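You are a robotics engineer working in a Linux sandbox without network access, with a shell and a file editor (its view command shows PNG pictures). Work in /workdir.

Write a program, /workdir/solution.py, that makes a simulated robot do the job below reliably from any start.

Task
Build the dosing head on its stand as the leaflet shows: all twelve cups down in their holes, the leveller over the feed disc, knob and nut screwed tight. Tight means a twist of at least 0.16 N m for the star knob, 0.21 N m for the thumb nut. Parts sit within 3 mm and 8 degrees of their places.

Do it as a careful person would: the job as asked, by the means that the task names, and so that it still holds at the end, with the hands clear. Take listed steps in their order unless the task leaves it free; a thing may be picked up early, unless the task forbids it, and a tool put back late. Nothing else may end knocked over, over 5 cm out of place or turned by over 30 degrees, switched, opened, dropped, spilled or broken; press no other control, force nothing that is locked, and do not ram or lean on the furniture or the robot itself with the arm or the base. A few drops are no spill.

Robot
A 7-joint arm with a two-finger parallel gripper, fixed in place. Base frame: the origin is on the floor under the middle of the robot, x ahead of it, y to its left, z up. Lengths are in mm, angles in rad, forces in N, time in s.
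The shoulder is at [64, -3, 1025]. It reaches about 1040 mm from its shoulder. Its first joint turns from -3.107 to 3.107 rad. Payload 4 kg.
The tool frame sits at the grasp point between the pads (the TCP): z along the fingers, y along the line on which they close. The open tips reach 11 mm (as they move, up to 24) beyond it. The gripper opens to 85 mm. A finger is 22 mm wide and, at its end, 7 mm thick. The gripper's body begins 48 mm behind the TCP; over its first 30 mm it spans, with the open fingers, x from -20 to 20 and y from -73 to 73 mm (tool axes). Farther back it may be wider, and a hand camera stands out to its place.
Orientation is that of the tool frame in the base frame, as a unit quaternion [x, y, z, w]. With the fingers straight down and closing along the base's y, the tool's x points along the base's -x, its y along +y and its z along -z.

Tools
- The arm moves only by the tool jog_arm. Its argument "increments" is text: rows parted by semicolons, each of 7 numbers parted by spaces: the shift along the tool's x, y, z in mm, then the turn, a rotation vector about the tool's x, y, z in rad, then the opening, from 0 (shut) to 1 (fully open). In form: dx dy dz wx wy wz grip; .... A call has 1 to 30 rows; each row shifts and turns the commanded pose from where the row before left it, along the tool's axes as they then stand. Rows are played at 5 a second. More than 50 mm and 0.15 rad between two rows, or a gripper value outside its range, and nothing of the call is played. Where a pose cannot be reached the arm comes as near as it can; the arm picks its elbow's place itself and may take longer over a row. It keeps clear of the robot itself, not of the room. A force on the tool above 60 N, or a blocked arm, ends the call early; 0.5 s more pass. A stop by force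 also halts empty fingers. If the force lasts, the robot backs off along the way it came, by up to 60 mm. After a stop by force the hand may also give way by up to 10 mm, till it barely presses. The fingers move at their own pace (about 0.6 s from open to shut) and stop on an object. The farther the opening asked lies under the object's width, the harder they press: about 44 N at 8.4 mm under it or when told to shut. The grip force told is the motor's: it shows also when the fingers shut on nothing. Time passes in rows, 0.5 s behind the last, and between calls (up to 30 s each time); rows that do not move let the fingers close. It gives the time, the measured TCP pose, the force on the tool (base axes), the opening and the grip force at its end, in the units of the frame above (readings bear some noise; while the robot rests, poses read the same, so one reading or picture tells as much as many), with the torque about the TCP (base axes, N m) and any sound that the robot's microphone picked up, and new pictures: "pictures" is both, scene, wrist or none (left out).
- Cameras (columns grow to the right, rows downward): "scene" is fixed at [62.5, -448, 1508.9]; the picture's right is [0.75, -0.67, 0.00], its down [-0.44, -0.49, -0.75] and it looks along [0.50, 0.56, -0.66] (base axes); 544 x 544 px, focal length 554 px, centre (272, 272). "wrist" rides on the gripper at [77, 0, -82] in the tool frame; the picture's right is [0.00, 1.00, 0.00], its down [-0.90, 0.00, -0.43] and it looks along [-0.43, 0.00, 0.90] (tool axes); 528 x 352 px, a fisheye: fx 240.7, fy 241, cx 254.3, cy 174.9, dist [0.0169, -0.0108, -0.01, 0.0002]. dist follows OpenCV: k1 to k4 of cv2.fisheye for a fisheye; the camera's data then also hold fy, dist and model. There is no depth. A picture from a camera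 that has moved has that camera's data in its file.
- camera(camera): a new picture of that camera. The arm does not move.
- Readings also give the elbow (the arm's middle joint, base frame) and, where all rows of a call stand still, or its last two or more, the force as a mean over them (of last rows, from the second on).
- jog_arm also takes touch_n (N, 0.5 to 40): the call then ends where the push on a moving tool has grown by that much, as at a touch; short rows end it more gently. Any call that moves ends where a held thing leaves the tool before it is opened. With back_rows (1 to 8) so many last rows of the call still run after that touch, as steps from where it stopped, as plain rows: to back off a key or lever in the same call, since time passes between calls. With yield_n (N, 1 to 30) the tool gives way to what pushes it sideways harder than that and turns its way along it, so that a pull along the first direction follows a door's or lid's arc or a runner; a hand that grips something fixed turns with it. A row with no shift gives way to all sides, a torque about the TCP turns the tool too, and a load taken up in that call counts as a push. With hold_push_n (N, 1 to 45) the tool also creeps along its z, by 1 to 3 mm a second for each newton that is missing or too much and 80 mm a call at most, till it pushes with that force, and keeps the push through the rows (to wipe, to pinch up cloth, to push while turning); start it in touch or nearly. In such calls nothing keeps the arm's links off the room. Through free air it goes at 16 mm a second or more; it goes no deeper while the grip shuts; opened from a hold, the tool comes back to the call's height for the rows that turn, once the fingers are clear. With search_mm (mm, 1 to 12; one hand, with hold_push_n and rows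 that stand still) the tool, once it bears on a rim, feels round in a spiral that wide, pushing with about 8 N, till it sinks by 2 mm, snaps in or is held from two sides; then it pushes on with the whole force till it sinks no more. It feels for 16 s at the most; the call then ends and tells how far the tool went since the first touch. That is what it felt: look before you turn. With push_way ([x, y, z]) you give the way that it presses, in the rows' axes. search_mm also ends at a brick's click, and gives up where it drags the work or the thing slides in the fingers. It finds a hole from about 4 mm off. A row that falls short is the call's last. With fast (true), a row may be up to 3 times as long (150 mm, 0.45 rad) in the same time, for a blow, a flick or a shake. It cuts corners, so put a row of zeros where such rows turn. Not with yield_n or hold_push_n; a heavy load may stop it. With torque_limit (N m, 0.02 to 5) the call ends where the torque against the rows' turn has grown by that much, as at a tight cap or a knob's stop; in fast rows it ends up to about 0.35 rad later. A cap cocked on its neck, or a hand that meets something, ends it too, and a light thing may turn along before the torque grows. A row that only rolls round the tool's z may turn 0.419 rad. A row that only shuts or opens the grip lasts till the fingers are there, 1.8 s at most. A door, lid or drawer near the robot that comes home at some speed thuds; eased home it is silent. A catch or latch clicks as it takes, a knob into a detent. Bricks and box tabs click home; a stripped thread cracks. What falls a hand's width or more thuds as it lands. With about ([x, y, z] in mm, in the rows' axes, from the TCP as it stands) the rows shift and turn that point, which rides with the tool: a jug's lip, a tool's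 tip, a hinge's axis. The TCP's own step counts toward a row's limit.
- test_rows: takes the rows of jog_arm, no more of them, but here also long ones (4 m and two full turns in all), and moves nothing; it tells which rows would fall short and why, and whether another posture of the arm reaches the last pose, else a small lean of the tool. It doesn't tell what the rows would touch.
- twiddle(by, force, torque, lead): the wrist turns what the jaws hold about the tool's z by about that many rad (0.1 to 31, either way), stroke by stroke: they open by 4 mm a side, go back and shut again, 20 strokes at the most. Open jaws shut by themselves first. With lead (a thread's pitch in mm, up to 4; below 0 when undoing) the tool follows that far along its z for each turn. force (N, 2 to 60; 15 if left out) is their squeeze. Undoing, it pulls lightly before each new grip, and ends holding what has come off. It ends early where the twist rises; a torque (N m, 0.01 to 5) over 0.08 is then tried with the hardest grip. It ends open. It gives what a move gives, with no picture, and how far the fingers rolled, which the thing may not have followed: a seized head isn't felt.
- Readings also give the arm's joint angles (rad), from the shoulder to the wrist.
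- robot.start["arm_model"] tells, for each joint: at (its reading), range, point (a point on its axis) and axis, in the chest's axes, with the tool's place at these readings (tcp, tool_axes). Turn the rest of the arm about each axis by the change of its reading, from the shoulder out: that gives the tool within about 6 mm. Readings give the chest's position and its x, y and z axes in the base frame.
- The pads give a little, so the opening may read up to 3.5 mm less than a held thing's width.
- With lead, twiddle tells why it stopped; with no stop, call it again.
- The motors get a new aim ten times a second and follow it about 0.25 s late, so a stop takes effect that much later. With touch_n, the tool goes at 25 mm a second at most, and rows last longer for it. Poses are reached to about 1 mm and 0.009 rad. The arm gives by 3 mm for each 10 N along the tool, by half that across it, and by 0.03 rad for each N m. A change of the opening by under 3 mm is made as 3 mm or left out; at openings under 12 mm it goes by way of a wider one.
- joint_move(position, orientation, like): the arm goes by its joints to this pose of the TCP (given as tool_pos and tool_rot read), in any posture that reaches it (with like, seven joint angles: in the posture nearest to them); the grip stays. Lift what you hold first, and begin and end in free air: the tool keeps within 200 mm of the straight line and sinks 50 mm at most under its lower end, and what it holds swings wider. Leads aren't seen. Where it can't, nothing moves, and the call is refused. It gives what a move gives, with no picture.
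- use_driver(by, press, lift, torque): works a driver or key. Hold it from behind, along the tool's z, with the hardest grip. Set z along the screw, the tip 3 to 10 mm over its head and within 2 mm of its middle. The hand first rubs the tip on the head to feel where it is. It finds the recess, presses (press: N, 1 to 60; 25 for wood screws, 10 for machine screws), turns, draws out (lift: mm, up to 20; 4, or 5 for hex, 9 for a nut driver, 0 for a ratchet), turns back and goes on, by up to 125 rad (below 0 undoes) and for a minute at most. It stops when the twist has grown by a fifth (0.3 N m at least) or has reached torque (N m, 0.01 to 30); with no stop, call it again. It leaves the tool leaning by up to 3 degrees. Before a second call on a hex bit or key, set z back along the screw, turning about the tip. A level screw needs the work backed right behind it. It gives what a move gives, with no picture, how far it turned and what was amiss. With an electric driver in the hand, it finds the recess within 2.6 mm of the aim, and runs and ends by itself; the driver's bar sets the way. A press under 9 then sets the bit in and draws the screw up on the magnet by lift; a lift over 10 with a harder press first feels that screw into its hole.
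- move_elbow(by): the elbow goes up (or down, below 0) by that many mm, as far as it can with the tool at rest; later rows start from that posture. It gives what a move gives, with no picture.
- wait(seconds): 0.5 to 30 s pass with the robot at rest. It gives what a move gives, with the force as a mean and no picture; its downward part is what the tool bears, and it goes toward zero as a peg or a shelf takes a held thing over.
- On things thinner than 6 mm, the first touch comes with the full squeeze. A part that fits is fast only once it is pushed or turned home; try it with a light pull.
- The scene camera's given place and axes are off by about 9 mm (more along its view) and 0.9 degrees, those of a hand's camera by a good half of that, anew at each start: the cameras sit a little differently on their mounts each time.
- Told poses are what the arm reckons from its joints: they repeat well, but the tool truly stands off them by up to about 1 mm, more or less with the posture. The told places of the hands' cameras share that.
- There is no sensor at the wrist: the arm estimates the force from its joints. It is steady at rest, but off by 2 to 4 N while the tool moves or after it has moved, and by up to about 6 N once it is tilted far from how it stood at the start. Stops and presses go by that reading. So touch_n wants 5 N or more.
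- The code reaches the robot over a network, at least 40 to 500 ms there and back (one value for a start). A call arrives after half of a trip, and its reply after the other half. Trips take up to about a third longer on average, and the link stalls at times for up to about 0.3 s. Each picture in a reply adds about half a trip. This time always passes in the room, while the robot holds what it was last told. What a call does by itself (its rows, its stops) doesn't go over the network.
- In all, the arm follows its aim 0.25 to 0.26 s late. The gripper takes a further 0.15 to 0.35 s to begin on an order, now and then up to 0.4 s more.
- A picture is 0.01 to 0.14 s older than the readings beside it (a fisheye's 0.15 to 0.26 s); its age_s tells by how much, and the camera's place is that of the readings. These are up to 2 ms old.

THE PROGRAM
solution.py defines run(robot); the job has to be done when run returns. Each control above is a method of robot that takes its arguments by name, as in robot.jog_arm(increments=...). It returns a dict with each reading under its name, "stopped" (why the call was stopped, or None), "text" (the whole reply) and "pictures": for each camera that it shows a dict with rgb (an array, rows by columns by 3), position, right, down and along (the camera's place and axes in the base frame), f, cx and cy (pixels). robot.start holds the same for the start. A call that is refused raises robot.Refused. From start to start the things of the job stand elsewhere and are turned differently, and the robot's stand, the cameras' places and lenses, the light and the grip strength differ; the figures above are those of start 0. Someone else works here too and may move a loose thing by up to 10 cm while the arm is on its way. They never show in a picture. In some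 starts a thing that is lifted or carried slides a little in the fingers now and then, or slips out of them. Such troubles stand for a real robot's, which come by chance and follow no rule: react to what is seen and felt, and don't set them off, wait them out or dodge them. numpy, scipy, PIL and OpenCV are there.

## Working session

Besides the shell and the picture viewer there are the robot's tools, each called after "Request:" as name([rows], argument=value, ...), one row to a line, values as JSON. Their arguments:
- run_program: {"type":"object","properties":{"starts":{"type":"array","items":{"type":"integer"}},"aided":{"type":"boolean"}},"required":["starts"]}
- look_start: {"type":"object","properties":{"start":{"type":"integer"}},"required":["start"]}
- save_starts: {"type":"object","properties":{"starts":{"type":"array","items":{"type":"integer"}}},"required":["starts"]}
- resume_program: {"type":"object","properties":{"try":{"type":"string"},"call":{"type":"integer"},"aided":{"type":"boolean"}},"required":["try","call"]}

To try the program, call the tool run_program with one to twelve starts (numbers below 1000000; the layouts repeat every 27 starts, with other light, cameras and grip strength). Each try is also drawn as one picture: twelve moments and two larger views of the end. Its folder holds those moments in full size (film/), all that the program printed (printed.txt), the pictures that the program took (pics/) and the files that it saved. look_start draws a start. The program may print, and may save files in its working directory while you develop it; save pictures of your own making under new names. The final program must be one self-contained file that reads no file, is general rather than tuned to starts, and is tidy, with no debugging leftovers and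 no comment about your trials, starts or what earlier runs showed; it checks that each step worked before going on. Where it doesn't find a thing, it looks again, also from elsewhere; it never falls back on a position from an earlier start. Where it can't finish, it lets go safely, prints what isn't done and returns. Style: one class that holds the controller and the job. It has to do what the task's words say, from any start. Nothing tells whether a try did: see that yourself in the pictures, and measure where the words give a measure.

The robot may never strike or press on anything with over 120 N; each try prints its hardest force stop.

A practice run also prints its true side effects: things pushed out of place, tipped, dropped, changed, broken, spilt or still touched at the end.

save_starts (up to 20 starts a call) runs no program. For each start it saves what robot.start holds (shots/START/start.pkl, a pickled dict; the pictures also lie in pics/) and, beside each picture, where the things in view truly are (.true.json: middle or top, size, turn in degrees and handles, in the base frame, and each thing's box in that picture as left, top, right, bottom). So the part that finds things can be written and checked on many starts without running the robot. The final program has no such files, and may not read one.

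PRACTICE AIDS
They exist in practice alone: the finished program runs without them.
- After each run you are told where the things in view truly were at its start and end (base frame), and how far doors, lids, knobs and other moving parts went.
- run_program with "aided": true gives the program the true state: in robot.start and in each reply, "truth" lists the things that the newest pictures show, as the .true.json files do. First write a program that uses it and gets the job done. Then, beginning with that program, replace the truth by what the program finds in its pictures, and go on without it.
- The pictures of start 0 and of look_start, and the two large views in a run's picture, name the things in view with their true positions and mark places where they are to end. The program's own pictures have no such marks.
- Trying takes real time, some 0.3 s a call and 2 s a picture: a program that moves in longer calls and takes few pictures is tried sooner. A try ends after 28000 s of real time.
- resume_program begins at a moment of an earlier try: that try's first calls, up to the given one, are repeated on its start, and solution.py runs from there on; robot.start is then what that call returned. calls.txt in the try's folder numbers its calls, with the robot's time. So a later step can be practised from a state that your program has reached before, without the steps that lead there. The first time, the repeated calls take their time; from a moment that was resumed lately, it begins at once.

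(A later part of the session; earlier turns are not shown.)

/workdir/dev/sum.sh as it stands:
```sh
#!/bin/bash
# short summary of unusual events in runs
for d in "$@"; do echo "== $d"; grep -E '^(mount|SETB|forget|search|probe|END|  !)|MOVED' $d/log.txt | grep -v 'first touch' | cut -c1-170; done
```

```bash
cd /workdir && cat src/d_vision.py; cat dev/build.sh; cat dev/hook.py
```

```text
# ---------------------------------------------------------------- seeing

MOUNT_SPREAD = (5, 5, 10, 0.01, 0.01, 0.01)     # how far the wrist camera may be off its told pose


def tool_pose(reply):
    return frame(reply['tool_pos'], Rotation.from_quat(reply['tool_rot']).as_rotvec())


def make_view(reply, mount):
    """The wrist picture of a reply, ready for measuring. mount corrects the camera's told pose."""
    picture = reply['pictures']['wrist']
    axes = np.array([picture['right'], picture['down'], picture['along']], float).T
    view = SimpleNamespace(
        told=frame(picture['position'], Rotation.from_matrix(axes).as_rotvec()), tool=tool_pose(reply),
        opening=reply['grip_width'], focal=np.array([picture['f'], picture['fy']]),
        centre=np.array([picture['cx'], picture['cy']]), lens=[*picture['dist'][::-1], 1.0],
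        image=cv2.GaussianBlur(picture['rgb'].astype(np.float32), (0, 0), 0.6))
    view.field = edge_field(view.image, 3.0)
    remount(view, mount)
    return view


def remount(view, mount):
    """Sets the camera's pose and marks the pixels that show the room rather than the hand."""
    view.camera = view.told @ mount
    rows, columns = np.indices(view.image.shape[:2])
    view.clear = (np.hypot(columns - view.centre[0], rows - view.centre[1]) < 0.96 * view.focal[0]).astype(np.float32)
    hand = [apply(view.tool, block_surface(block, 12.0)) for block in hand_blocks(view.opening)[:11]]
    view.clear = cv2.erode(without(view, hand).clear, np.ones((5, 5), np.uint8), borderValue=0)
    view.level = np.median(view.image[view.clear > 0].mean(-1))


def without(view, bodies):
    """The view less the pixels that these convex bodies cover."""
    view = SimpleNamespace(**{**vars(view), 'clear': view.clear.copy()})
    for points in bodies:
        pixels = project(view, points)
        if np.linalg.norm(pixels - view.centre, axis=1).min() < 1.2 * view.focal[0]:
            cv2.fillConvexPoly(view.clear, cv2.convexHull(np.round(pixels).astype(np.int32)), 0)
    return view


def project(view, points, camera=None):
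    camera = view.camera if camera is None else camera
    local = (points - camera[:3, 3]) @ camera[:3, :3]
    off_axis = np.hypot(local[..., 0], local[..., 1]) + 1e-9
    angle = np.arctan2(off_axis, local[..., 2])
    scale = angle * np.polyval(view.lens, np.minimum(angle, 1.1) ** 2) / off_axis
    return local[..., :2] * scale[..., None] * view.focal + view.centre


def sample(image, pixels, method=cv2.INTER_LINEAR):
    flat = pixels.reshape(-1, pixels.shape[-2], 2).astype(np.float32)
    return cv2.remap(image, flat, None, method).reshape(pixels.shape[:-1] + image.shape[2:])


def edge_field(image, noise):
    """For each pixel, twice the angle of its edge's normal, as a vector that is 1 long on clear edges."""
    gx, gy = (cv2.Sobel(image, cv2.CV_32F, *order, scale=1 / 8) for order in ((1, 0), (0, 1)))
    xx, yy, xy = (gx * gx).sum(-1), (gy * gy).sum(-1), (gx * gy).sum(-1)
    return np.stack([xx - yy, 2 * xy], -1) / (xx + yy + noise ** 2)[..., None]


def doubled(tangents):
    """What edge_field shows on edges that run along these unit tangents."""
    x, y = tangents[..., 0], tangents[..., 1]
    return np.stack([y * y - x * x, -2 * x * y], -1)


def tint(rgb):
    """log(red / green) and log(blue / green), which a shadow hardly changes."""
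    return np.log((rgb[..., ::2] + 8) / (rgb[..., 1:2] + 8))


def likeness(view, kind, rgb):
    """How well colours of this picture suit the kind, from 0 to 1."""
    red, blue, spread, darkest, brightest = kind.colour
    light = (rgb.mean(-1) + 8) / (view.level + 8)
    off = ((tint(rgb) - (red, blue)) ** 2).sum(-1) / spread ** 2
    off += (np.log(light / np.clip(light, darkest, brightest)) / 0.15) ** 2
    return np.exp(-0.5 * off)


def edge_pixels(view, edges, poses):
    """Pixels and unit tangents of a thing's edges, for one pose or a stack of them."""
    turned = np.swapaxes(poses[..., :3, :3], -1, -2)
    points = edges[:, :3] @ turned + poses[..., None, :3, 3]
    pixels = project(view, points)
    tangents = project(view, points + 0.1 * edges[:, 3:] @ turned) - pixels
    return pixels, tangents / (np.linalg.norm(tangents, axis=-1, keepdims=True) + 1e-12)


def support(views, kind, poses):
    """How well the pictures' edges bear out each of these poses, from about 0 to 1."""
    poses = np.array(poses).reshape(-1, 4, 4)
    total, count = np.zeros(len(poses)), np.zeros(len(poses))
    for view in views:
        edges = outline(kind, poses[len(poses) // 2], view.camera[:3, 3])
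        pixels, tangents = edge_pixels(view, edges, poses)
        clear = sample(view.clear, pixels)
        total += ((sample(view.field, pixels) * doubled(tangents)).sum(-1) * clear).sum(1)
        count += np.maximum(clear.sum(1), 0.4 * len(edges))
    return total / count


def nudge(kind, pose, change):
    """The pose shifted and turned in its own axes, about the middle of the thing's top face."""
    return pose @ frame(UP * kind.face + change[:3], change[3:6]) @ frame(-UP * kind.face)


def match_edges(view, kind, pose, reach):
    """Looks across each edge of the thing for the picture's edge: points, pixels, normals and weights."""
    edges = outline(kind, pose, view.camera[:3, 3])
    pixels, tangents = edge_pixels(view, edges, pose)
    normals = tangents[:, ::-1] * (1, -1)
    offsets = np.arange(-reach - 0.75, reach + 0.8, 0.25)
    across = pixels[:, None] + offsets[:, None] * normals[:, None]
    profile = sum(sample(view.image, across + side * tangents[:, None], cv2.INTER_CUBIC) for side in (-1, 0, 1)) / 3
    slope = np.linalg.norm(profile[:, 4:] - profile[:, :-4], axis=2)
    before, middle, after, offsets = slope[:, :-2], slope[:, 1:-1], slope[:, 2:], offsets[3:-3]
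    merit = np.sqrt(middle) * (middle >= before) * (middle > after) * np.exp(-0.7 * (offsets / reach) ** 2)
    best = np.arange(len(edges)), merit.argmax(1)
    vertex = (before - after)[best] / np.minimum((before - 2 * middle + after)[best], -1e-6) / 8
    found = pixels + (offsets[best[1]] + vertex)[:, None] * normals
    weights = np.clip((middle[best] - 3) / 15, 0, 1) * (merit[best] > 0) * (sample(view.clear, pixels) > 0.99)
    return edges[:, :3], found, normals, weights


def fit(views, kind, pose, spread, reaches=(3.5, 2.5, 1.5, 1.5), mount=None):
    """Fits a thing's edges to the pictures and returns its pose.

    spread tells how far the pose may be off along and about its own axes. Given a mount and six more
    numbers for it, the camera's mounting is fitted as well and returned with the pose.
    """
    with_mount = mount is not None
    spread = np.array(spread, float)
    free = np.flatnonzero(spread)
    change = np.zeros(len(spread))

    def errors(change, matches):
        placed = nudge(kind, pose, change)
        cameras = [view.told @ mount @ frame(change[6:9], change[9:]) if with_mount else None for view in views]
        return np.concatenate([((project(view, apply(placed, points), camera) - found) * normals).sum(1)
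                               for view, camera, (points, found, normals, _) in zip(views, cameras, matches)])

    for reach in reaches:
        for view in views if with_mount else ():
            view.camera = view.told @ mount @ frame(change[6:9], change[9:])
        matches = [match_edges(view, kind, nudge(kind, pose, change), reach) for view in views]
        trust = np.concatenate([match[3] for match in matches])
        error = errors(change, matches)
        slopes = np.stack([(errors(change + 0.01 * np.diag(spread)[i], matches) - error) / 0.01 for i in free], 1)
        step = np.zeros(len(free))
        for scale in (reach, reach / 2, reach / 4, reach / 4):
            weighted = slopes.T * trust / (1 + ((error + slopes @ step) / scale) ** 2)
            step = -np.linalg.solve(weighted @ slopes + np.eye(len(free)), weighted @ error + change[free] / spread[free])
        change[free] += step * spread[free]
    pose = nudge(kind, pose, change)
    return (pose, mount @ frame(change[6:9], change[9:])) if with_mount else pose


def best_of(views, kind, poses):
    return poses[int(np.argmax(support(views, kind, poses)))]


def locate(view, kind, pose):
    """The pose of an upright thing that is known to within a few mm, and how well the picture bears it out."""
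    shifts = grid(np.arange(-3, 3.1, 0.75), np.arange(-3, 3.1, 0.75), [0])
    pose = fit([view], kind, best_of([view], kind, [shifted(pose, shift) for shift in shifts]), upright_spread(kind, 1.0))
    return pose, support([view], kind, pose)[0]


def overhead(views, xs, ys, z, measure):
    """The pictures laid on the level z: the mean of the three layers that measure(view, rgb) gives, and the cover."""
    total, cover = (np.zeros((len(ys), len(xs), depth), np.float32) for depth in (3, 1))
    for view in views:
        eye = view.camera[:3, 3]
        span = 1.15 * (eye[2] - z)
        columns, rows = np.flatnonzero(abs(xs - eye[0]) < span), np.flatnonzero(abs(ys - eye[1]) < span)
        if min(len(columns), len(rows)) < 8:
            continue
        window = np.s_[rows[0]:rows[-1] + 1, columns[0]:columns[-1] + 1]
        x, y = np.meshgrid(xs[columns], ys[rows])
        pixels = project(view, np.stack([x, y, np.full_like(x, z)], -1))
        weight = sample(view.clear, pixels) * np.maximum(0, 1 - ((x - eye[0]) ** 2 + (y - eye[1]) ** 2) / span ** 2)
        total[window] += measure(view, sample(view.image, pixels)) * weight[..., None]
        cover[window] += weight[..., None]
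    return total / (cover + 0.03), cover[..., 0]


def stamp(points, values, cell):
    """A kernel that takes the mean of values times the map, over these points round its middle."""
    half = int(abs(points[:, :2]).max() / cell) + 2
    kernel = np.zeros((2 * half + 1, 2 * half + 1), np.float32)
    index = np.round(points[:, :2] / cell).astype(int) + half
    np.add.at(kernel, (index[:, 1], index[:, 0]), values / len(points))
    return kernel


def candidates(views, kind, low, high, bench, limit, cell=1.5, turns=None):
    """The likeliest upright poses of a kind between two corners of the bench, as (score, pose)."""
    xs, ys = (np.arange(a - kind.radius, b + kind.radius, cell) for a, b in zip(low, high))
    field = overhead(views, xs, ys, bench + kind.face,
                     lambda view, rgb: np.dstack([edge_field(rgb, 4.0), likeness(view, kind, rgb)]))[0]
    like = field[..., 2]
    edges = kind.edges[kind.edges[:, 2] == kind.face]
    score, yaws = np.zeros_like(like), np.zeros_like(like)
    for yaw in np.arange(*(turns or (0, kind.period)), 4.0 / kind.radius) if kind.period else [0.0]:
        turn = upright((0, 0, 0), yaw)
        points, marks = apply(turn, edges[:, :3]), doubled(apply(turn, edges[:, 3:]))
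        shape = sum(cv2.filter2D(field[..., i], -1, stamp(points, marks[:, i], cell)) for i in (0, 1))
        merit = shape * (0.25 + 0.75 * cv2.filter2D(like, -1, stamp(apply(turn, kind.patch), 1.0, cell)))
        yaws[merit > score] = yaw
        score = np.maximum(score, merit)
    rows, columns = np.nonzero((score == cv2.dilate(score, np.ones((15, 15), np.uint8))) & (score > 0.1))
    found = [(float(score[r, c]), upright((xs[c], ys[r], bench), yaws[r, c])) for r, c in zip(rows, columns)]
    return sorted(found, key=lambda item: -item[0])[:limit]


def calibrate(near, far, pose):
    """The stand's pose and, roughly, the camera's mounting, from near views of the stand and farther ones."""
    pose, mount = fit(near, BASE_DISC, pose, [10, 10, 0, 0, 0, 0, *MOUNT_SPREAD], (16, 10, 6, 3, 2), np.eye(4))
    pose = best_of(near, STAND, [upright(pose[:3, 3], yaw) for yaw in np.arange(0, TURN, 0.01)])
    for view in near + far:
        remount(view, mount)
    return fit(near + far, STAND, pose, [10, 10, 0, 0, 0, 0.05, *MOUNT_SPREAD], (2.5, 2, 1.5, 1.5), mount)


def sight(views, things):
    """Each clear sight of a thing on the bench, as the camera's ray to the middle of its top face."""
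    sightings = []
    for view, thing in itertools.product(views, things):
        if thing.kind is thing.kind.part is not LEVELLER and on_bench(thing) and shows(view, thing):
            pose = fit([view], thing.kind, thing.pose, upright_spread(thing.kind), (2.5, 1.5, 1.5))
            if support([view], thing.kind, pose)[0] > 0.55:
                ray = apply(np.linalg.inv(view.camera) @ pose, UP * thing.kind.face)
                sightings.append(SimpleNamespace(told=view.told, ray=ray, thing=thing))
    return sightings


def refine_mount(sightings):
    """The camera's mounting under which all sightings of each thing agree best."""
    told, rays = np.array([s.told for s in sightings]), np.array([s.ray for s in sightings])
    heights = np.array([BENCH + s.thing.kind.face for s in sightings])
    noise = 0.2 + np.linalg.norm(rays, axis=1) / 600
    shares = np.array([[one.thing is other.thing for one in sightings] for other in sightings]) / noise ** 2
    shares /= shares.sum(1, keepdims=True)

    def errors(change):
        cameras = told @ frame(*(change * MOUNT_SPREAD).reshape(2, 3))
        ways = np.einsum('nij,nj->ni', cameras[:, :3, :3], rays)
        points = cameras[:, :2, 3] + ways[:, :2] * ((heights - cameras[:, 2, 3]) / ways[:, 2])[:, None]
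        return np.concatenate([((points - shares @ points) / noise[:, None]).ravel(), change])

    return frame(*(least_squares(errors, np.zeros(6), loss='soft_l1').x * MOUNT_SPREAD).reshape(2, 3))


def detect(views, kinds, low, high, bench, cell=1.5):
    """The upright things of these kinds between two corners of the bench, the surest first."""
    found = [(score + (kind.radius > 70), kind, pose) for kind, count in kinds
             for score, pose in candidates(views, kind, low, high, bench, count + 5, cell) if score > 0.42]
    things, counts = [], {kind.name: count for kind, count in kinds}
    for score, kind, pose in sorted(found, key=lambda item: -item[0]):
        thing = make_thing(kind, pose, score)
        if counts[kind.name] and not any(overlap(thing, other) for other in things):
            counts[kind.name] -= 1
            near = sorted(views, key=lambda view: gap(view.camera, pose))[:5]
            thing.pose = fit(near, kind, pose, upright_spread(kind), (2, 1.5, 1.5))
            things.append(thing)
    return things


def settle(views, kind, point):
    """The thing of this kind, with its middle near a point, that the pictures bear out best."""
    shifts = grid(np.arange(-10.5, 11, 1.5), np.arange(-10.5, 11, 1.5), [0])
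    middle = middle_of(kind)
    tries = []
    for yaw in np.arange(0, kind.period, 3 / kind.radius) if kind.period else [0.0]:
        poses = np.repeat([upright(point, yaw) @ frame(-middle)], len(shifts), axis=0)
        poses[:, :3, 3] += shifts
        scores = support(views, kind, poses)
        tries.append((scores.max(), poses[scores.argmax()]))
    poses = [pose for _, pose in sorted(tries, key=lambda item: -item[0])[:4]]
    poses += [fit(views, kind, pose, upright_spread(kind, 1.0), (2, 1.5)) for pose in poses]
    return max((make_thing(kind, pose, support(views, kind, pose)[0]) for pose in poses), key=lambda thing: thing.score)


def colouring(views, thing):
    """How well the thing's colour shows where it would be, from 0 to 1."""
    total = count = 0.0
    for view in views:
        pixels = project(view, 0.8 * apply(thing.pose, thing.kind.patch) + 0.2 * centre_of(thing))
        clear = sample(view.clear, pixels)
        total += (clear * likeness(view, thing.kind, sample(view.image, pixels))).sum()
        count += clear.sum()
    return total / (count + 3)


def strays(views, part, low, high, cell=2.0):
    """Points where a small thing differs in tint from the bench, first those whose colour suits the part."""
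    xs, ys = (np.arange(a, b, cell) for a, b in zip(low, high))
    layers, cover = overhead(views, xs, ys, BENCH + 14, lambda view, rgb: np.dstack([tint(rgb), likeness(view, part, rgb)]))
    tints, seen = layers[..., :2] * (1 + 0.03 / np.maximum(cover, 0.1))[..., None], cover > 0.1
    if not seen.any():
        return []
    tints = np.clip(128 + 250 * (tints - np.median(tints[seen], axis=0)) * seen[..., None], 0, 255).astype(np.uint8)
    off = np.linalg.norm([tints[..., i] - cv2.medianBlur(tints[..., i].copy(), 51).astype(float) for i in (0, 1)], axis=0)
    off = np.clip(off / 20 - 0.25, 0, 1) * seen
    area, suited = (cv2.GaussianBlur(layer, (0, 0), 10 / cell) for layer in (off, off * layers[..., 2]))
    merit = 0.25 * area + 0.75 * suited
    peaks = np.argwhere((merit == cv2.dilate(merit, np.ones((21, 21), np.uint8))) & (merit > 0.05))
    peaks = sorted(map(tuple, peaks), key=lambda peak: -merit[peak])
    return [np.array([xs[column], ys[row], BENCH]) for row, column in peaks]


def upright_spread(kind, spread=2.0):
    """How a thing that stands upright may be off."""
    return [spread, spread, 0, 0, 0, 0.05 if kind.period else 0]


def overlap(one, other):
    return any(np.hypot(a[0] - b[0], a[1] - b[1]) < a[3] + b[3] - 5 for a in columns_of(one) for b in columns_of(other))


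def shows(view, thing):
    """Whether the thing's top would lie plainly in this view."""
    points = apply(thing.pose, thing.kind.patch)
    steep = gap(view.camera, thing.pose) < 0.8 * (view.camera[2, 3] - points[0, 2])
    return steep and sample(view.clear, project(view, points)).mean() > 0.9

def _distinct(found):  #DEV
    out = []  #DEV
    for s, t in sorted(found, key=lambda i: -i[0]):  #DEV
        if len(out) < 3 and not any(o.kind is t.kind and gap(o.pose, t.pose) < 15 for _, o in out): out.append((s, t))  #DEV
    return out  #DEV
#!/bin/bash
cd /workdir
if [ "$1" = final ]; then cat src/*.py | grep -v '#DEV' > solution.py; else cat src/*.py dev/hook.py > solution.py; fi
python3 -m py_compile solution.py && wc -l solution.py


# ================= development hook (not part of the final program)
import pickle as _pk, time as _tm
np.set_printoptions(suppress=True, precision=2, linewidth=250)
_LOG = []
def log(*a):
    with open('log.txt', 'a') as f: print(*a, file=f)
def truth_of(job, kind, pose, view=None):
    c = apply(pose @ kind.body, UP * kind.part.height / 2 + ((-27, 0, 0) if kind.part is LEVELLER else (0, 0, 0)))
    T = [t for t in getattr(job.robot, 'truth', []) if kind.part.name in t['name']]
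    if not T: return ''
    t = min(T, key=lambda t: np.linalg.norm(np.array(t['centre']) - c))
    return 'true-believed %s tilt %s' % ((np.array(t['centre']) - c).round(1), t.get('tilt'))
class _Spy:
    def __init__(s, r): s._r = r; s.start = r.start; s.Refused = r.Refused; s.n = 0; s.pics = 0; s.truth = []; s.last = {}
    def __getattr__(s, name):
        f = getattr(s._r, name)
        def call(**k):
            r = f(**k); s.n += 1
            d = {**getattr(s, 'last', {}), **{a: b for a, b in r.items() if a not in ('pictures', 'text')}}; s.last = {a: b for a, b in d.items() if a != 'truth'}
            if r.get('pictures'):
                s.pics += 1; s.truth = r.get('truth', [])
                d['pictures'] = {c: {a: b for a, b in p.items() if a != 'rgb'} for c, p in r['pictures'].items()}; d['pic'] = s.pics
                log('  [pic %d call %d]' % (s.pics, s.n))
            d['args'] = k; d['call'] = s.n; d['name'] = name
            with open('replies.pkl', 'ab') as g: _pk.dump(d, g)
            extra = [l for l in r['text'].split('\n') if l.split(':')[0] not in ('clock', 'tool_pos', 'tool_rot', 'ft_force', 'torque', 'grip_width', 'grasp_force', 'joint angles', 'elbow', 'chest position', 'chest axes', 'mean force', "joints allow a turn about the tool's z of", 'fingers rolled', 'strokes') and 'changed by as much' not in l and 'twist at' not in l]
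            if extra and name not in ('camera', 'wait'): log('  ! call', s.n, r.get('clock'), r.get('tool_pos'), r.get('grip_width'), extra)
            return r
        return call
def _snap(job):
    pack = lambda t: (t.kind.name, t.pose.copy(), t.score)
    return dict(mount=job.mount, stand=job.stand and job.stand.pose.copy(), leaflet=job.leaflet, work_area=job.work_area, shoulder=job.shoulder,
                loose=[pack(t) for t in job.loose], built=[pack(t) for t in job.built], left=len(job.steps), pic=job.robot.pics, call=job.robot.n)
class _Job(DosingHeadJob):
    snaps = None
    def _keep(s, tag, **more):
        s.snaps = (s.snaps or []) + [dict(_snap(s), tag=tag, **more)]; _pk.dump(s.snaps, open('snaps.pkl', 'wb'))
    def survey(s):
        super().survey(); s._keep('survey')
    def recognise(s, views, rests, middle, reach):
        s._keep('recognise', n=len(views), rests=[k.name for k in rests], middle=middle, reach=reach); super().recognise(views, rests, middle, reach)
def run(robot):
    t = _tm.process_time(); job = _Job(_Spy(robot)); job.work(); _pk.dump(_snap(job), open('state.pkl', 'wb')); log('END cpu', round(_tm.process_time() - t), 'left', len(job.steps))
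```

```bash
cd /workdir && grep -n -B22 -A22 'call 105 ' runs/024_start24/log.txt | grep -v '\[pic' | cut -c1-220; echo ......; grep -n -B18 -A26 'call 354 ' runs/024_start24/log.txt | grep -v '\[pic' | cut -c1-220; ls runs/024_start24 runs | tail -50
```

```text
51-grasp [-0.1  -0.38 22.9 ] [-0.24  0.46 22.9 ] [0.92] 31.6
52-release [604.9 335.1 774. ] 6.1 0.0
53-route 1.4 22 136.0 8
55-hold [0.87] 0.87 [ 0.15 -0.15 -0.16] 0.87 [ 0.34 -0.33 -0.05] [ 0. -0.] true-believed [-0.7  0.8  0.1] tilt 0 0.26 
56-entry [-0.26 -0.23 83.54]
57-lowered 0.1 0.0
59-proud [0. 0. 1. 0.] 0.85 0.85 true-believed [0.1 0.9 0. ] tilt 0
60-disc [604.97 335.13] 14.9 [0.85]
61-STEP wide cup 159.6
62-plan wide cup 8.4 (0.2, 38, 17)
64-seen [('wide cup', [373.7, 664.1], 0.73)]
66-sure wide cup 0.74
67-close [0.46 0.31] 0.74 [-3.77  4.52  2.88]
69-grasp [-1.7   0.74 22.51] [-2.11  0.43 22.43] [0.58] 37.2
70-release [568.2 298.4 759. ] 3.3 8.3
71-route 0.6 22 64.0 11
72:  ! call 105 181.0 [488.2, 443.7, 843.9] 0.0 ['stopped in row 7: the held thing left the tool; the commanded pose is now the measured one']
73-SETBACK the wide cup slipped out of the fingers
77-recognise [('toppled wide cup', [434.0, 527.0], 0.45, (0.51, 0.93)), ('toppled wide cup', [688.0, 349.0], 0.12, (0.16, 0.83)), ('toppled wide cup', [251.0, 275.0], 0.11, (0.35, 0.31))] true-believed [-0.9  0.9  0.3] t
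78-seen [('dose spacer', [378.0, 261.6], 0.83), ('wide cup', [327.2, 352.3], 0.7), ('wide cup', [465.1, 296.4], 0.69), ('wide cup', [274.9, 416.8], 0.68), ('narrow cup', [535.9, 263.0], 0.58)]
79-plan toppled wide cup 4.0 (0.56, 35, 9.5)
81-seen []
83-sure toppled wide cup 0.41
84-close [-1.3  -2.17] 0.41 [-3.77  4.52  2.88]
86-grasp [-5.41 -0.29 22.36] [-5.39  0.04 22.37] [0.41] 37.2
87-release [391.9 444.8 751.4] 0.2 0.0
88-route 0.8 64 67.0 27
90-hold [0.23] 0.34 [-0.05  0.02  1.98] 0.3 [ 2.5  -3.9   3.48] [-0.6   0.79] true-believed [-0.2 -0.9 -1.2] tilt 3 2.22 
94-recognise [('wide cup', [380.0, 458.0], 0.7, (0.77, 0.88)), ('wide cup', [167.0, 597.0], 0.41, (0.54, 0.92)), ('toppled wide cup', [628.0, 409.0], 0.11, (0.15, 0.87))] true-believed [ 0.8 -0.3  0.2] tilt 0
......
254-hold [0.72] 0.75 [ 0.03 -0.03  1.49] 0.72 [-7.46  1.48  1.11] [ 0.17 -0.04] true-believed [ 0.3 -0.2 -1.9] tilt 0 -0.26 
255-disc [605.16 335.76] 74.1 [0.41]
256-entry [-0.39  0.35 45.27]
257-lowered 11.5 10.8
259-proud [ 0.  0. -3.  0.] 0.82 0.82 true-believed [-0.2  0.1 -0.5] tilt 0
260-STEP narrow cup 585.9
261-plan narrow cup 10.2 (0.2, 32, 35)
263-seen [('narrow cup', [788.5, 13.8], 0.92), ('narrow cup', [704.4, -46.6], 0.87), ('thumb nut', [868.1, 96.1], 0.84)]
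265-sure narrow cup 0.83
266-close [-0.46 -0.52] 0.83 [-3.77  4.72  2.91]
268-grasp [-2.87  0.07 24.12] [-2.89  0.16 24.12] [0.69] 31.6
269-release [642.6 371.4 776. ] 6.0 13.9
270-route 1.4 14 137.0 11
271:  ! call 354 606.7 [717.4, 182.6, 935.5] 0.0 ['heard: thud', 'stopped in row 5: the held thing left the tool; the commanded pose is now the measured one']
272-SETBACK the narrow cup slipped out of the fingers
276-recognise [('toppled narrow cup', [746.0, 192.0], 0.9, (0.94, 0.96)), ('upturned narrow cup', [729.0, 190.0], 0.34, (0.39, 0.82)), ('toppled narrow cup', [895.0, 295.0], 0.09, (0.35, 0.01))] true-believed [-0.6  0.1 
277-seen [('narrow cup', [632.3, 118.7], 0.92), ('thumb nut', [868.2, 96.5], 0.88), ('narrow cup', [535.9, 263.5], 0.86), ('narrow cup', [499.1, 117.6], 0.84), ('post sleeve', [507.2, 185.2], 0.75), ('leveller', [944.4, 
278-plan toppled narrow cup 100.0 None
279-plan toppled narrow cup 2.6 (0.2, 28, 6.0)
281-seen [('thumb nut', [868.1, 96.4], 0.88)]
283-sure toppled narrow cup 0.95
284-close [-0.11  0.11] 0.95 [-3.77  4.72  2.91]
286-grasp [-1.59 -0.22 23.76] [-1.64  0.2  23.74] [0.76] 31.6
287-release [268.4 535.8 740. ] 0.2 0.0
288-route 1.4 18 140.0 17
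290-hold [0.75] 0.72 [ 0.01 -0.03 -0.11] 0.78 [1.08 0.17 1.08] [-0.11 -0.03] true-believed [-0.3  0.2  1.2] tilt 85 0.24 
294-recognise [('toppled narrow cup', [268.0, 537.0], 0.78, (0.83, 0.92)), ('toppled narrow cup', [185.0, 753.0], 0.09, (0.31, 0.2)), ('toppled narrow cup', [203.0, 730.0], 0.08, (0.18, 0.48))] true-believed [-0.5  0.3 -
295-seen []
296-plan toppled narrow cup 5.0 (0.48, 28, 6.0)
007_start8
008_start0
009_start0
010_start0
011_start0
012_start0
013_start0
014_start1
014_start11
014_start2
014_start3
015_start15
015_start24
015_start4
015_start5
015_start6
015_start7
016_start24
017_start5
018_start8
018_start9
019_start9
020_start10
020_start12
020_start24
020_start8
021_start10
021_start13
021_start22
022_start10
022_start12
022_start15
022_start24
023_start13
023_start14
023_start24
023_start9
024_start24

runs/024_start24:
calls.txt
film
film.png
log.txt
pics
printed.txt
replies.pkl
snaps.pkl
solution.py
state.pkl
```

Request:
run_program(starts=[9,13,14,16], aided=true)

```text
start 9: the program ran to its end; ended at 1158 s after 513 calls; force stops 0; side effects: none; picture: runs/025_start9/film.png
truly, at the start (base frame, mm): thrust bush middle [651.0, 524.0, 748.0], turned -131.0 degrees; cup disc middle [693.0, 353.0, 753.0], turned -88.0 degrees; wide cup middle [507.0, 219.0, 754.0], turned 114.0 degrees; wide cup middle [552.0, 448.0, 754.0], turned 48.0 degrees; wide cup middle [422.0, 223.0, 754.0], turned -1.0 degrees; wide cup middle [431.0, 395.0, 754.0], turned -143.0 degrees; wide cup middle [435.0, 307.0, 754.0], turned -113.0 degrees; wide cup middle [527.0, 530.0, 754.0], turned 17.0 degrees; dose spacer middle [578.0, 384.0, 746.0], turned -70.0 degrees; feed disc middle [669.0, -78.0, 752.0], turned -104.0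 degrees; narrow cup middle [462.0, -70.0, 763.0], turned -94.0 degrees; narrow cup middle [398.0, -172.0, 763.0], turned 70.0 degrees; narrow cup middle [522.0, -68.0, 763.0], turned -158.0 degrees; narrow cup middle [895.0, -166.0, 763.0], turned 39.0 degrees; narrow cup middle [509.0, 150.0, 763.0], turned -132.0 degrees; narrow cup middle [545.0, -275.0, 763.0], turned -69.0 degrees
truly, at the end (base frame, mm): cup disc middle [665.0, 160.0, 787.0], turned 150.0 degrees; wide cup middle [640.0, 115.0, 773.0], turned -159.0 degrees; wide cup middle [613.0, 159.0, 773.0], turned 75.0 degrees; feed disc middle [665.0, 160.0, 824.0], turned -89.0 degrees; narrow cup middle [639.0, 204.0, 799.0], turned -110.0 degrees; narrow cup middle [717.0, 160.0, 799.0], turned 155.0 degrees; narrow cup middle [692.0, 116.0, 799.0], turned -134.0 degrees; narrow cup middle [691.0, 205.0, 799.0], turned 113.0 degrees; narrow cup middle [613.0, 159.0, 799.0], turned -172.0 degrees; narrow cup middle [639.0, 114.0, 799.0], turned -9.0 degrees; post sleeve middle [665.0, 63.0, 811.0], turned -141.0 degrees; leaf leveller middle [665.0, 90.0, 835.0], turned -90.0 degrees; star knob middle [665.0, 160.0, 848.0], turned 1.0 degrees; thumb nut middle [665.0, 63.0, 854.0], turned -151.0 degrees
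The dosing head is built.

start 13: the program ran to its end; ended at 1256 s after 517 calls; force stops 0; side effects: none; picture: runs/025_start13/film.png
truly, at the start (base frame, mm): thrust bush middle [454.0, 421.0, 748.0], turned 141.0 degrees; cup disc middle [673.0, 354.0, 753.0], turned -82.0 degrees; wide cup middle [443.0, 134.0, 754.0], turned -90.0 degrees; wide cup middle [529.0, 451.0, 754.0], turned -90.0 degrees; wide cup middle [629.0, 588.0, 754.0], turned 160.0 degrees; wide cup middle [782.0, 158.0, 754.0], turned 178.0 degrees; wide cup middle [548.0, 328.0, 754.0], turned -86.0 degrees; wide cup middle [731.0, 496.0, 754.0], turned -101.0 degrees; dose spacer middle [454.0, 212.0, 746.0], turned 60.0 degrees; feed disc middle [652.0, -78.0, 752.0], turned 173.0 degrees; narrow cup middle [680.0, -210.0, 763.0], turned -64.0 degrees; narrow cup middle [440.0, -203.0, 763.0], turned 159.0 degrees; narrow cup middle [521.0, -179.0, 763.0], turned 165.0 degrees; narrow cup middle [492.0, -73.0, 763.0], turned 104.0 degrees; narrow cup middle [698.0, -306.0, 763.0], turned -112.0 degrees; narrow cup middle [521.0, 39.0, 763.0], turned -124.0 degrees
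truly, at the end (base frame, mm): cup disc middle [665.0, 160.0, 787.0], turned -90.0 degrees; wide cup middle [639.0, 116.0, 773.0], turned 1.0 degrees; wide cup middle [640.0, 205.0, 773.0], turned 45.0 degrees; wide cup middle [691.0, 206.0, 773.0], turned -54.0 degrees; wide cup middle [612.0, 160.0, 773.0], turned -167.0 degrees; feed disc middle [665.0, 160.0, 824.0], turned -151.0 degrees; narrow cup middle [613.0, 160.0, 799.0], turned -16.0 degrees; narrow cup middle [692.0, 206.0, 799.0], turned -143.0 degrees; narrow cup middle [639.0, 116.0, 799.0], turned -153.0 degrees; narrow cup middle [639.0, 206.0, 799.0], turned 84.0 degrees; narrow cup middle [717.0, 160.0, 799.0], turned -106.0 degrees; narrow cup middle [691.0, 115.0, 799.0], turned 163.0 degrees; post sleeve middle [665.0, 63.0, 811.0], turned 18.0 degrees; leaf leveller middle [665.0, 90.0, 835.0], turned -90.0 degrees; star knob middle [665.0, 160.0, 848.0], turned 60.0 degrees; thumb nut middle [665.0, 63.0, 854.0], turned -151.0 degrees
The dosing head is built.

start 14: the program ran to its end; ended at 1378 s after 628 calls; force stops 0; side effects: none; picture: runs/025_start14/film.png
truly, at the start (base frame, mm): thrust bush middle [679.0, 249.0, 748.0], turned -46.0 degrees; cup disc middle [694.0, 475.0, 753.0], turned -71.0 degrees; wide cup middle [457.0, 103.0, 754.0], turned -43.0 degrees; wide cup middle [553.0, 193.0, 754.0], turned -72.0 degrees; wide cup middle [472.0, 561.0, 754.0], turned -130.0 degrees; wide cup middle [572.0, 311.0, 754.0], turned -138.0 degrees; wide cup middle [494.0, 430.0, 754.0], turned -56.0 degrees; wide cup middle [484.0, 206.0, 754.0], turned 158.0 degrees; dose spacer middle [445.0, 280.0, 746.0], turned 162.0 degrees; feed disc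 middle [707.0, -155.0, 752.0], turned -10.0 degrees; narrow cup middle [430.0, -214.0, 763.0], turned -95.0 degrees; narrow cup middle [559.0, 75.0, 763.0], turned -153.0 degrees; narrow cup middle [506.0, -384.0, 763.0], turned -81.0 degrees; narrow cup middle [457.0, -43.0, 763.0], turned 73.0 degrees; narrow cup middle [539.0, -232.0, 763.0], turned -23.0 degrees; narrow cup middle [445.0, -297.0, 763.0], turned -180.0 degrees
truly, at the end (base frame, mm): cup disc middle [665.0, 110.0, 787.0], turned -150.0 degrees; wide cup middle [639.0, 65.0, 773.0], turned 15.0 degrees; wide cup middle [613.0, 110.0, 773.0], turned -25.0 degrees; feed disc middle [665.0, 110.0, 824.0], turned 30.0 degrees; narrow cup middle [639.0, 155.0, 799.0], turned 164.0 degrees; narrow cup middle [717.0, 110.0, 799.0], turned 176.0 degrees; narrow cup middle [639.0, 65.0, 799.0], turned -4.0 degrees; narrow cup middle [691.0, 64.0, 799.0], turned 78.0 degrees; narrow cup middle [692.0, 155.0, 799.0], turned 67.0 degrees; narrow cup middle [614.0, 109.0, 799.0], turned -118.0 degrees; post sleeve middle [665.0, 12.0, 811.0], turned 2.0 degrees; leaf leveller middle [665.0, 40.0, 835.0], turned -90.0 degrees; star knob middle [665.0, 110.0, 848.0], turned 1.0 degrees; thumb nut middle [665.0, 13.0, 854.0], turned -158.0 degrees
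Setback: the wide cup slipped out of the fingers.
Setback: the narrow cup slipped out of the fingers.
The dosing head is built.

start 16: the program ran to its end; ended at 1379 s after 597 calls; force stops 0; side effects: none; picture: runs/025_start16/film.png
truly, at the start (base frame, mm): thrust bush middle [542.0, 231.0, 748.0], turned -180.0 degrees; cup disc middle [752.0, 405.0, 753.0], turned -107.0 degrees; wide cup middle [462.0, 49.0, 754.0], turned -148.0 degrees; wide cup middle [645.0, 266.0, 754.0], turned -93.0 degrees; wide cup middle [474.0, 236.0, 754.0], turned 45.0 degrees; wide cup middle [736.0, 267.0, 754.0], turned 155.0 degrees; wide cup middle [424.0, 156.0, 754.0], turned 177.0 degrees; wide cup middle [491.0, 141.0, 754.0], turned 174.0 degrees; dose spacer middle [414.0, 317.0, 746.0], turned -74.0 degrees; feed disc middle [698.0, -273.0, 752.0], turned -93.0 degrees; narrow cup middle [562.0, -231.0, 763.0], turned -28.0 degrees; narrow cup middle [567.0, -117.0, 763.0], turned 161.0 degrees; narrow cup middle [442.0, -207.0, 763.0], turned -159.0 degrees; narrow cup middle [468.0, -11.0, 763.0], turned 180.0 degrees; narrow cup middle [385.0, -190.0, 763.0], turned 161.0 degrees; narrow cup middle [474.0, -314.0, 763.0], turned -133.0 degrees
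truly, at the end (base frame, mm): cup disc middle [615.0, 110.0, 787.0], turned -89.0 degrees; wide cup middle [563.0, 109.0, 773.0], turned -99.0 degrees; wide cup middle [590.0, 64.0, 773.0], turned -126.0 degrees; feed disc middle [615.0, 110.0, 824.0], turned -29.0 degrees; narrow cup middle [668.0, 111.0, 799.0], turned -5.0 degrees; narrow cup middle [563.0, 109.0, 799.0], turned -128.0 degrees; narrow cup middle [641.0, 155.0, 799.0], turned -114.0 degrees; narrow cup middle [642.0, 65.0, 799.0], turned 144.0 degrees; narrow cup middle [589.0, 154.0, 799.0], turned 177.0 degrees; narrow cup middle [590.0, 64.0, 799.0], turned -73.0 degrees; post sleeve middle [615.0, 12.0, 811.0], turned -110.0 degrees; leaf leveller middle [615.0, 40.0, 835.0], turned -91.0 degrees; star knob middle [615.0, 110.0, 848.0], turned 179.0 degrees; thumb nut middle [615.0, 13.0, 854.0], turned 89.0 degrees
Setback: the wide cup slipped out of the fingers.
Setback: the star knob slipped out of the fingers.
The dosing head is built.
```

```bash
cd /workdir
dev/sum.sh runs/025_*
```

```text
== runs/025_start13
mount 48 [ 3.2  -0.73 -3.11] [663.87 159.86]
forget wide cup [607. 560.]
search [-0.85 -0.73  0.  ] 8.60887081760984 stopped in row 3: it sank and bears again, or is held from two sides; the commanded pose is now the measured one
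END cpu 59 left 0
== runs/025_start14
mount 55 [ 4.55 -1.39  9.36] [664.47 109.54]
  ! call 149 236.8 [581.6, 298.2, 916.2] 0.0 ['heard: thud', 'stopped in row 1: the held thing left the tool; the commanded pose is now the measured one']
SETBACK the wide cup slipped out of the fingers
  ! call 414 647.1 [596.2, -35.7, 931.9] 0.0 ['heard: thud', 'stopped in row 8: the held thing left the tool; the commanded pose is now the measured one']
SETBACK the narrow cup slipped out of the fingers
END cpu 125 left 0
== runs/025_start16
mount 65 [  0.95   1.28 -11.41] [614.57 109.7 ]
forget wide cup [494. 140.]
  ! call 202 328.9 [462.8, 48.6, 915.7] 0.0 ['heard: thud', 'stopped in row 4: the held thing left the tool; the commanded pose is now the measured one']
SETBACK the wide cup slipped out of the fingers
  ! call 493 832.6 [539.7, 22.7, 905.1] 27.2 ['heard: thud', 'stopped in row 5: the held thing left the tool; the commanded pose is now the measured one']
SETBACK the star knob slipped out of the fingers
END cpu 117 left 0
== runs/025_start9
mount 49 [-3.33 -3.97  4.46] [664.87 159.62]
END cpu 60 left 0
```

Request:
run_program(starts=[17,18,19,20,21], aided=true)

```text
start 17: the program ran to its end; ended at 1387 s after 560 calls; force stops 0; side effects: none; picture: runs/026_start17/film.png
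truly, at the start (base frame, mm): thrust bush middle [479.0, 108.0, 748.0], turned 18.0 degrees; cup disc middle [667.0, 342.0, 753.0], turned -105.0 degrees; wide cup middle [678.0, 566.0, 754.0], turned 38.0 degrees; wide cup middle [521.0, 258.0, 754.0], turned -146.0 degrees; wide cup middle [537.0, 484.0, 754.0], turned 155.0 degrees; wide cup middle [509.0, 398.0, 754.0], turned -158.0 degrees; wide cup middle [439.0, 571.0, 754.0], turned 108.0 degrees; wide cup middle [761.0, 479.0, 754.0], turned 172.0 degrees; dose spacer middle [766.0, 92.0, 746.0], turned -178.0 degrees; feed disc middle [684.0, -53.0, 752.0], turned 78.0 degrees; narrow cup middle [509.0, -195.0, 763.0], turned 25.0 degrees; narrow cup middle [566.0, -272.0, 763.0], turned 89.0 degrees; narrow cup middle [626.0, -214.0, 763.0], turned 126.0 degrees; narrow cup middle [748.0, -234.0, 763.0], turned 153.0 degrees; narrow cup middle [448.0, 42.0, 763.0], turned 169.0 degrees; narrow cup middle [440.0, -69.0, 763.0], turned -129.0 degrees
truly, at the end (base frame, mm): cup disc middle [665.0, 160.0, 787.0], turned -90.0 degrees; wide cup middle [613.0, 161.0, 773.0], turned -39.0 degrees; wide cup middle [639.0, 115.0, 773.0], turned 157.0 degrees; wide cup middle [639.0, 205.0, 773.0], turned 111.0 degrees; feed disc middle [665.0, 160.0, 824.0], turned 90.0 degrees; narrow cup middle [690.0, 115.0, 799.0], turned 31.0 degrees; narrow cup middle [612.0, 160.0, 799.0], turned 137.0 degrees; narrow cup middle [639.0, 114.0, 799.0], turned 98.0 degrees; narrow cup middle [716.0, 160.0, 799.0], turned 175.0 degrees; narrow cup middle [638.0, 205.0, 799.0], turned 88.0 degrees; narrow cup middle [691.0, 204.0, 799.0], turned -100.0 degrees; post sleeve middle [665.0, 64.0, 811.0], turned 10.0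 degrees; leaf leveller middle [665.0, 90.0, 835.0], turned -91.0 degrees; star knob middle [665.0, 160.0, 848.0], turned 120.0 degrees; thumb nut middle [665.0, 63.0, 854.0], turned -49.0 degrees
The dosing head is built.

start 18: the program ran to its end; ended at 1251 s after 498 calls; force stops 0; side effects: none; picture: runs/026_start18/film.png
truly, at the start (base frame, mm): thrust bush middle [463.0, 679.0, 748.0], turned -14.0 degrees; cup disc middle [718.0, 531.0, 753.0], turned -128.0 degrees; wide cup middle [492.0, 36.0, 754.0], turned -28.0 degrees; wide cup middle [523.0, 347.0, 754.0], turned 40.0 degrees; wide cup middle [467.0, 446.0, 754.0], turned -8.0 degrees; wide cup middle [462.0, 537.0, 754.0], turned -148.0 degrees; wide cup middle [368.0, 555.0, 754.0], turned 69.0 degrees; wide cup middle [404.0, 443.0, 754.0], turned -125.0 degrees; dose spacer middle [442.0, 280.0, 746.0], turned 172.0 degrees; feed disc middle [651.0, -22.0, 752.0], turned -100.0 degrees; narrow cup middle [417.0, -54.0, 763.0], turned 49.0 degrees; narrow cup middle [387.0, 11.0, 763.0], turned -51.0 degrees; narrow cup middle [493.0, -302.0, 763.0], turned 47.0 degrees; narrow cup middle [388.0, 89.0, 763.0], turned -80.0 degrees; narrow cup middle [464.0, -115.0, 763.0], turned -127.0 degrees; narrow cup middle [766.0, -174.0, 763.0], turned -161.0 degrees
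truly, at the end (base frame, mm): cup disc middle [615.0, 210.0, 787.0], turned 150.0 degrees; wide cup middle [588.0, 165.0, 773.0], turned 135.0 degrees; wide cup middle [562.0, 210.0, 773.0], turned 42.0 degrees; wide cup middle [590.0, 255.0, 773.0], turned 112.0 degrees; feed disc middle [615.0, 210.0, 824.0], turned -90.0 degrees; narrow cup middle [563.0, 210.0, 799.0], turned 106.0 degrees; narrow cup middle [590.0, 255.0, 799.0], turned -38.0 degrees; narrow cup middle [589.0, 165.0, 799.0], turned 104.0 degrees; narrow cup middle [640.0, 165.0, 799.0], turned -125.0 degrees; narrow cup middle [642.0, 254.0, 799.0], turned -54.0 degrees; narrow cup middle [668.0, 209.0, 799.0], turned -163.0 degrees; post sleeve middle [616.0, 113.0, 811.0], turned -29.0 degrees; leaf leveller middle [615.0, 140.0, 835.0], turned -90.0 degrees; star knob middle [615.0, 210.0, 848.0], turned 1.0 degrees; thumb nut middle [615.0, 113.0, 854.0], turned -134.0 degrees
The dosing head is built.

start 19: the program ran to its end; ended at 1259 s after 503 calls; force stops 0; side effects: none; picture: runs/026_start19/film.png
truly, at the start (base frame, mm): thrust bush middle [452.0, 265.0, 748.0], turned -115.0 degrees; cup disc middle [617.0, 371.0, 753.0], turned 92.0 degrees; wide cup middle [730.0, 204.0, 754.0], turned 50.0 degrees; wide cup middle [537.0, 588.0, 754.0], turned 117.0 degrees; wide cup middle [426.0, 481.0, 754.0], turned -98.0 degrees; wide cup middle [439.0, 389.0, 754.0], turned 100.0 degrees; wide cup middle [649.0, 512.0, 754.0], turned 23.0 degrees; wide cup middle [518.0, 698.0, 754.0], turned -145.0 degrees; dose spacer middle [419.0, 171.0, 746.0], turned -176.0 degrees; feed disc middle [621.0, -13.0, 752.0], turned -103.0 degrees; narrow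 cup middle [423.0, -194.0, 763.0], turned -50.0 degrees; narrow cup middle [386.0, 115.0, 763.0], turned -145.0 degrees; narrow cup middle [775.0, -134.0, 763.0], turned -116.0 degrees; narrow cup middle [486.0, 186.0, 763.0], turned -54.0 degrees; narrow cup middle [448.0, 75.0, 763.0], turned -46.0 degrees; narrow cup middle [594.0, -191.0, 763.0], turned -63.0 degrees
truly, at the end (base frame, mm): cup disc middle [615.0, 210.0, 787.0], turned 90.0 degrees; wide cup middle [642.0, 255.0, 773.0], turned -101.0 degrees; wide cup middle [589.0, 165.0, 773.0], turned 97.0 degrees; wide cup middle [590.0, 255.0, 773.0], turned -90.0 degrees; wide cup middle [564.0, 210.0, 773.0], turned 108.0 degrees; feed disc middle [615.0, 210.0, 824.0], turned -91.0 degrees; narrow cup middle [588.0, 165.0, 799.0], turned 7.0 degrees; narrow cup middle [641.0, 165.0, 799.0], turned 176.0 degrees; narrow cup middle [642.0, 254.0, 799.0], turned -68.0 degrees; narrow cup middle [563.0, 210.0, 799.0], turned -50.0 degrees; narrow cup middle [589.0, 255.0, 799.0], turned -115.0 degrees; narrow cup middle [667.0, 209.0, 799.0], turned -29.0 degrees; post sleeve middle [616.0, 113.0, 811.0], turned -113.0 degrees; leaf leveller middle [615.0, 140.0, 835.0], turned -91.0 degrees; star knob middle [615.0, 210.0, 848.0], turned 180.0 degrees; thumb nut middle [615.0, 113.0, 854.0], turned 102.0 degrees
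The dosing head is built.

start 20: the program ran to its end; ended at 1596 s after 616 calls; force stops 0; side effects: none; picture: runs/026_start20/film.png
truly, at the start (base frame, mm): thrust bush middle [531.0, 15.0, 748.0], turned 162.0 degrees; cup disc middle [791.0, 358.0, 753.0], turned -91.0 degrees; wide cup middle [510.0, 246.0, 754.0], turned -7.0 degrees; wide cup middle [645.0, 565.0, 754.0], turned -69.0 degrees; wide cup middle [551.0, 460.0, 754.0], turned -168.0 degrees; wide cup middle [681.0, 494.0, 754.0], turned -108.0 degrees; wide cup middle [531.0, 381.0, 754.0], turned -93.0 degrees; wide cup middle [419.0, 471.0, 754.0], turned -118.0 degrees; dose spacer middle [449.0, 380.0, 746.0], turned -67.0 degrees; feed disc middle [620.0, -122.0, 752.0], turned -89.0 degrees; narrow cup middle [556.0, 135.0, 763.0], turned 140.0 degrees; narrow cup middle [463.0, 2.0, 763.0], turned -107.0 degrees; narrow cup middle [475.0, -372.0, 763.0], turned 44.0 degrees; narrow cup middle [482.0, -249.0, 763.0], turned 41.0 degrees; narrow cup middle [499.0, -97.0, 763.0], turned -112.0 degrees; narrow cup middle [638.0, -319.0, 763.0], turned -177.0 degrees
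truly, at the end (base frame, mm): cup disc middle [665.0, 110.0, 787.0], turned -150.0 degrees; wide cup middle [638.0, 65.0, 773.0], turned 70.0 degrees; wide cup middle [640.0, 155.0, 773.0], turned -122.0 degrees; wide cup middle [691.0, 154.0, 773.0], turned -135.0 degrees; wide cup middle [613.0, 110.0, 773.0], turned -159.0 degrees; feed disc middle [665.0, 110.0, 824.0], turned -29.0 degrees; narrow cup middle [639.0, 65.0, 799.0], turned 13.0 degrees; narrow cup middle [717.0, 110.0, 799.0], turned -97.0 degrees; narrow cup middle [691.0, 155.0, 799.0], turned 108.0 degrees; narrow cup middle [691.0, 65.0, 799.0], turned 55.0 degrees; narrow cup middle [639.0, 155.0, 799.0], turned 178.0 degrees; narrow cup middle [613.0, 110.0, 799.0], turned -129.0 degrees; post sleeve middle [665.0, 13.0, 811.0], turned -135.0 degrees; leaf leveller middle [665.0, 40.0, 835.0], turned -90.0 degrees; star knob middle [665.0, 110.0, 848.0], turned 120.0 degrees; thumb nut middle [665.0, 13.0, 854.0], turned 67.0 degrees
Setback: the wide cup slipped out of the fingers.
Setback: the star knob slipped out of the fingers.
The dosing head is built.

start 21: the program ran to its end; ended at 1284 s after 572 calls; force stops 0; side effects: none; picture: runs/026_start21/film.png
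truly, at the start (base frame, mm): thrust bush middle [424.0, 382.0, 748.0], turned -110.0 degrees; cup disc middle [579.0, 384.0, 753.0], turned -83.0 degrees; wide cup middle [448.0, 488.0, 754.0], turned 98.0 degrees; wide cup middle [312.0, 372.0, 754.0], turned -144.0 degrees; wide cup middle [387.0, 463.0, 754.0], turned -175.0 degrees; wide cup middle [315.0, 299.0, 754.0], turned 131.0 degrees; wide cup middle [414.0, 325.0, 754.0], turned -2.0 degrees; wide cup middle [392.0, 657.0, 754.0], turned 8.0 degrees; dose spacer middle [380.0, 20.0, 746.0], turned -77.0 degrees; feed disc middle [600.0, -110.0, 752.0], turned 4.0 degrees; narrow cup middle [516.0, -337.0, 763.0], turned 36.0 degrees; narrow cup middle [350.0, 184.0, 763.0], turned 25.0 degrees; narrow cup middle [438.0, -59.0, 763.0], turned 48.0 degrees; narrow cup middle [461.0, 218.0, 763.0], turned -64.0 degrees; narrow cup middle [529.0, 29.0, 763.0], turned -74.0 degrees; narrow cup middle [692.0, -296.0, 763.0], turned -31.0 degrees
truly, at the end (base frame, mm): cup disc middle [565.0, 160.0, 787.0], turned 150.0 degrees; wide cup middle [591.0, 205.0, 773.0], turned 158.0 degrees; wide cup middle [539.0, 205.0, 773.0], turned -176.0 degrees; wide cup middle [512.0, 160.0, 773.0], turned 24.0 degrees; feed disc middle [565.0, 160.0, 824.0], turned 30.0 degrees; narrow cup middle [513.0, 159.0, 799.0], turned 100.0 degrees; narrow cup middle [539.0, 206.0, 799.0], turned 25.0 degrees; narrow cup middle [592.0, 115.0, 799.0], turned 41.0 degrees; narrow cup middle [539.0, 114.0, 799.0], turned -169.0 degrees; narrow cup middle [617.0, 160.0, 799.0], turned -120.0 degrees; narrow cup middle [591.0, 205.0, 799.0], turned -2.0 degrees; post sleeve middle [565.0, 62.0, 811.0], turned 105.0 degrees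; leaf leveller middle [565.0, 90.0, 835.0], turned -90.0 degrees; star knob middle [565.0, 160.0, 848.0], turned 121.0 degrees; thumb nut middle [565.0, 63.0, 854.0], turned -60.0 degrees
Setback: the wide cup slipped out of the fingers.
The dosing head is built.
```

```bash
cd /workdir
dev/sum.sh runs/026_*
```

```text
== runs/026_start17
mount 50 [-1.59  1.2  -0.8 ] [665.06 159.71]
forget narrow cup [449.  43.]
END cpu 106 left 0
== runs/026_start18
mount 44 [-2.24  3.91 -1.8 ] [614.13 210.25]
END cpu 57 left 0
== runs/026_start19
mount 55 [-7.04  0.16  7.65] [614.86 210.12]
search [-0.05 -2.15  0.  ] 1.1841203232877433 stopped in row 3: it sank and bears again, or is held from two sides; the commanded pose is now the measured one
END cpu 57 left 0
== runs/026_start20
mount 47 [-0.3   4.12 15.6 ] [664.01 109.89]
  ! call 171 326.7 [529.8, 382.4, 915.4] 19.5 ['stopped in row 4: the held thing left the tool; the commanded pose is now the measured one']
SETBACK the wide cup slipped out of the fingers
forget wide cup [435. 443.]
  ! call 489 964.9 [742.1, -37.4, 880.1] 0.0 ['stopped in row 4: the held thing left the tool; the commanded pose is now the measured one']
SETBACK the star knob slipped out of the fingers
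search [ 0.4  -1.91  0.  ] 0.7835122513558872 None
END cpu 109 left 0
== runs/026_start21
mount 51 [ 0.96 -2.27  4.17] [563.67 159.64]
  ! call 106 188.9 [392.7, 646.1, 843.6] 0.0 ['stopped in row 1: the held thing left the tool; the commanded pose is now the measured one']
SETBACK the wide cup slipped out of the fingers
END cpu 92 left 0
```

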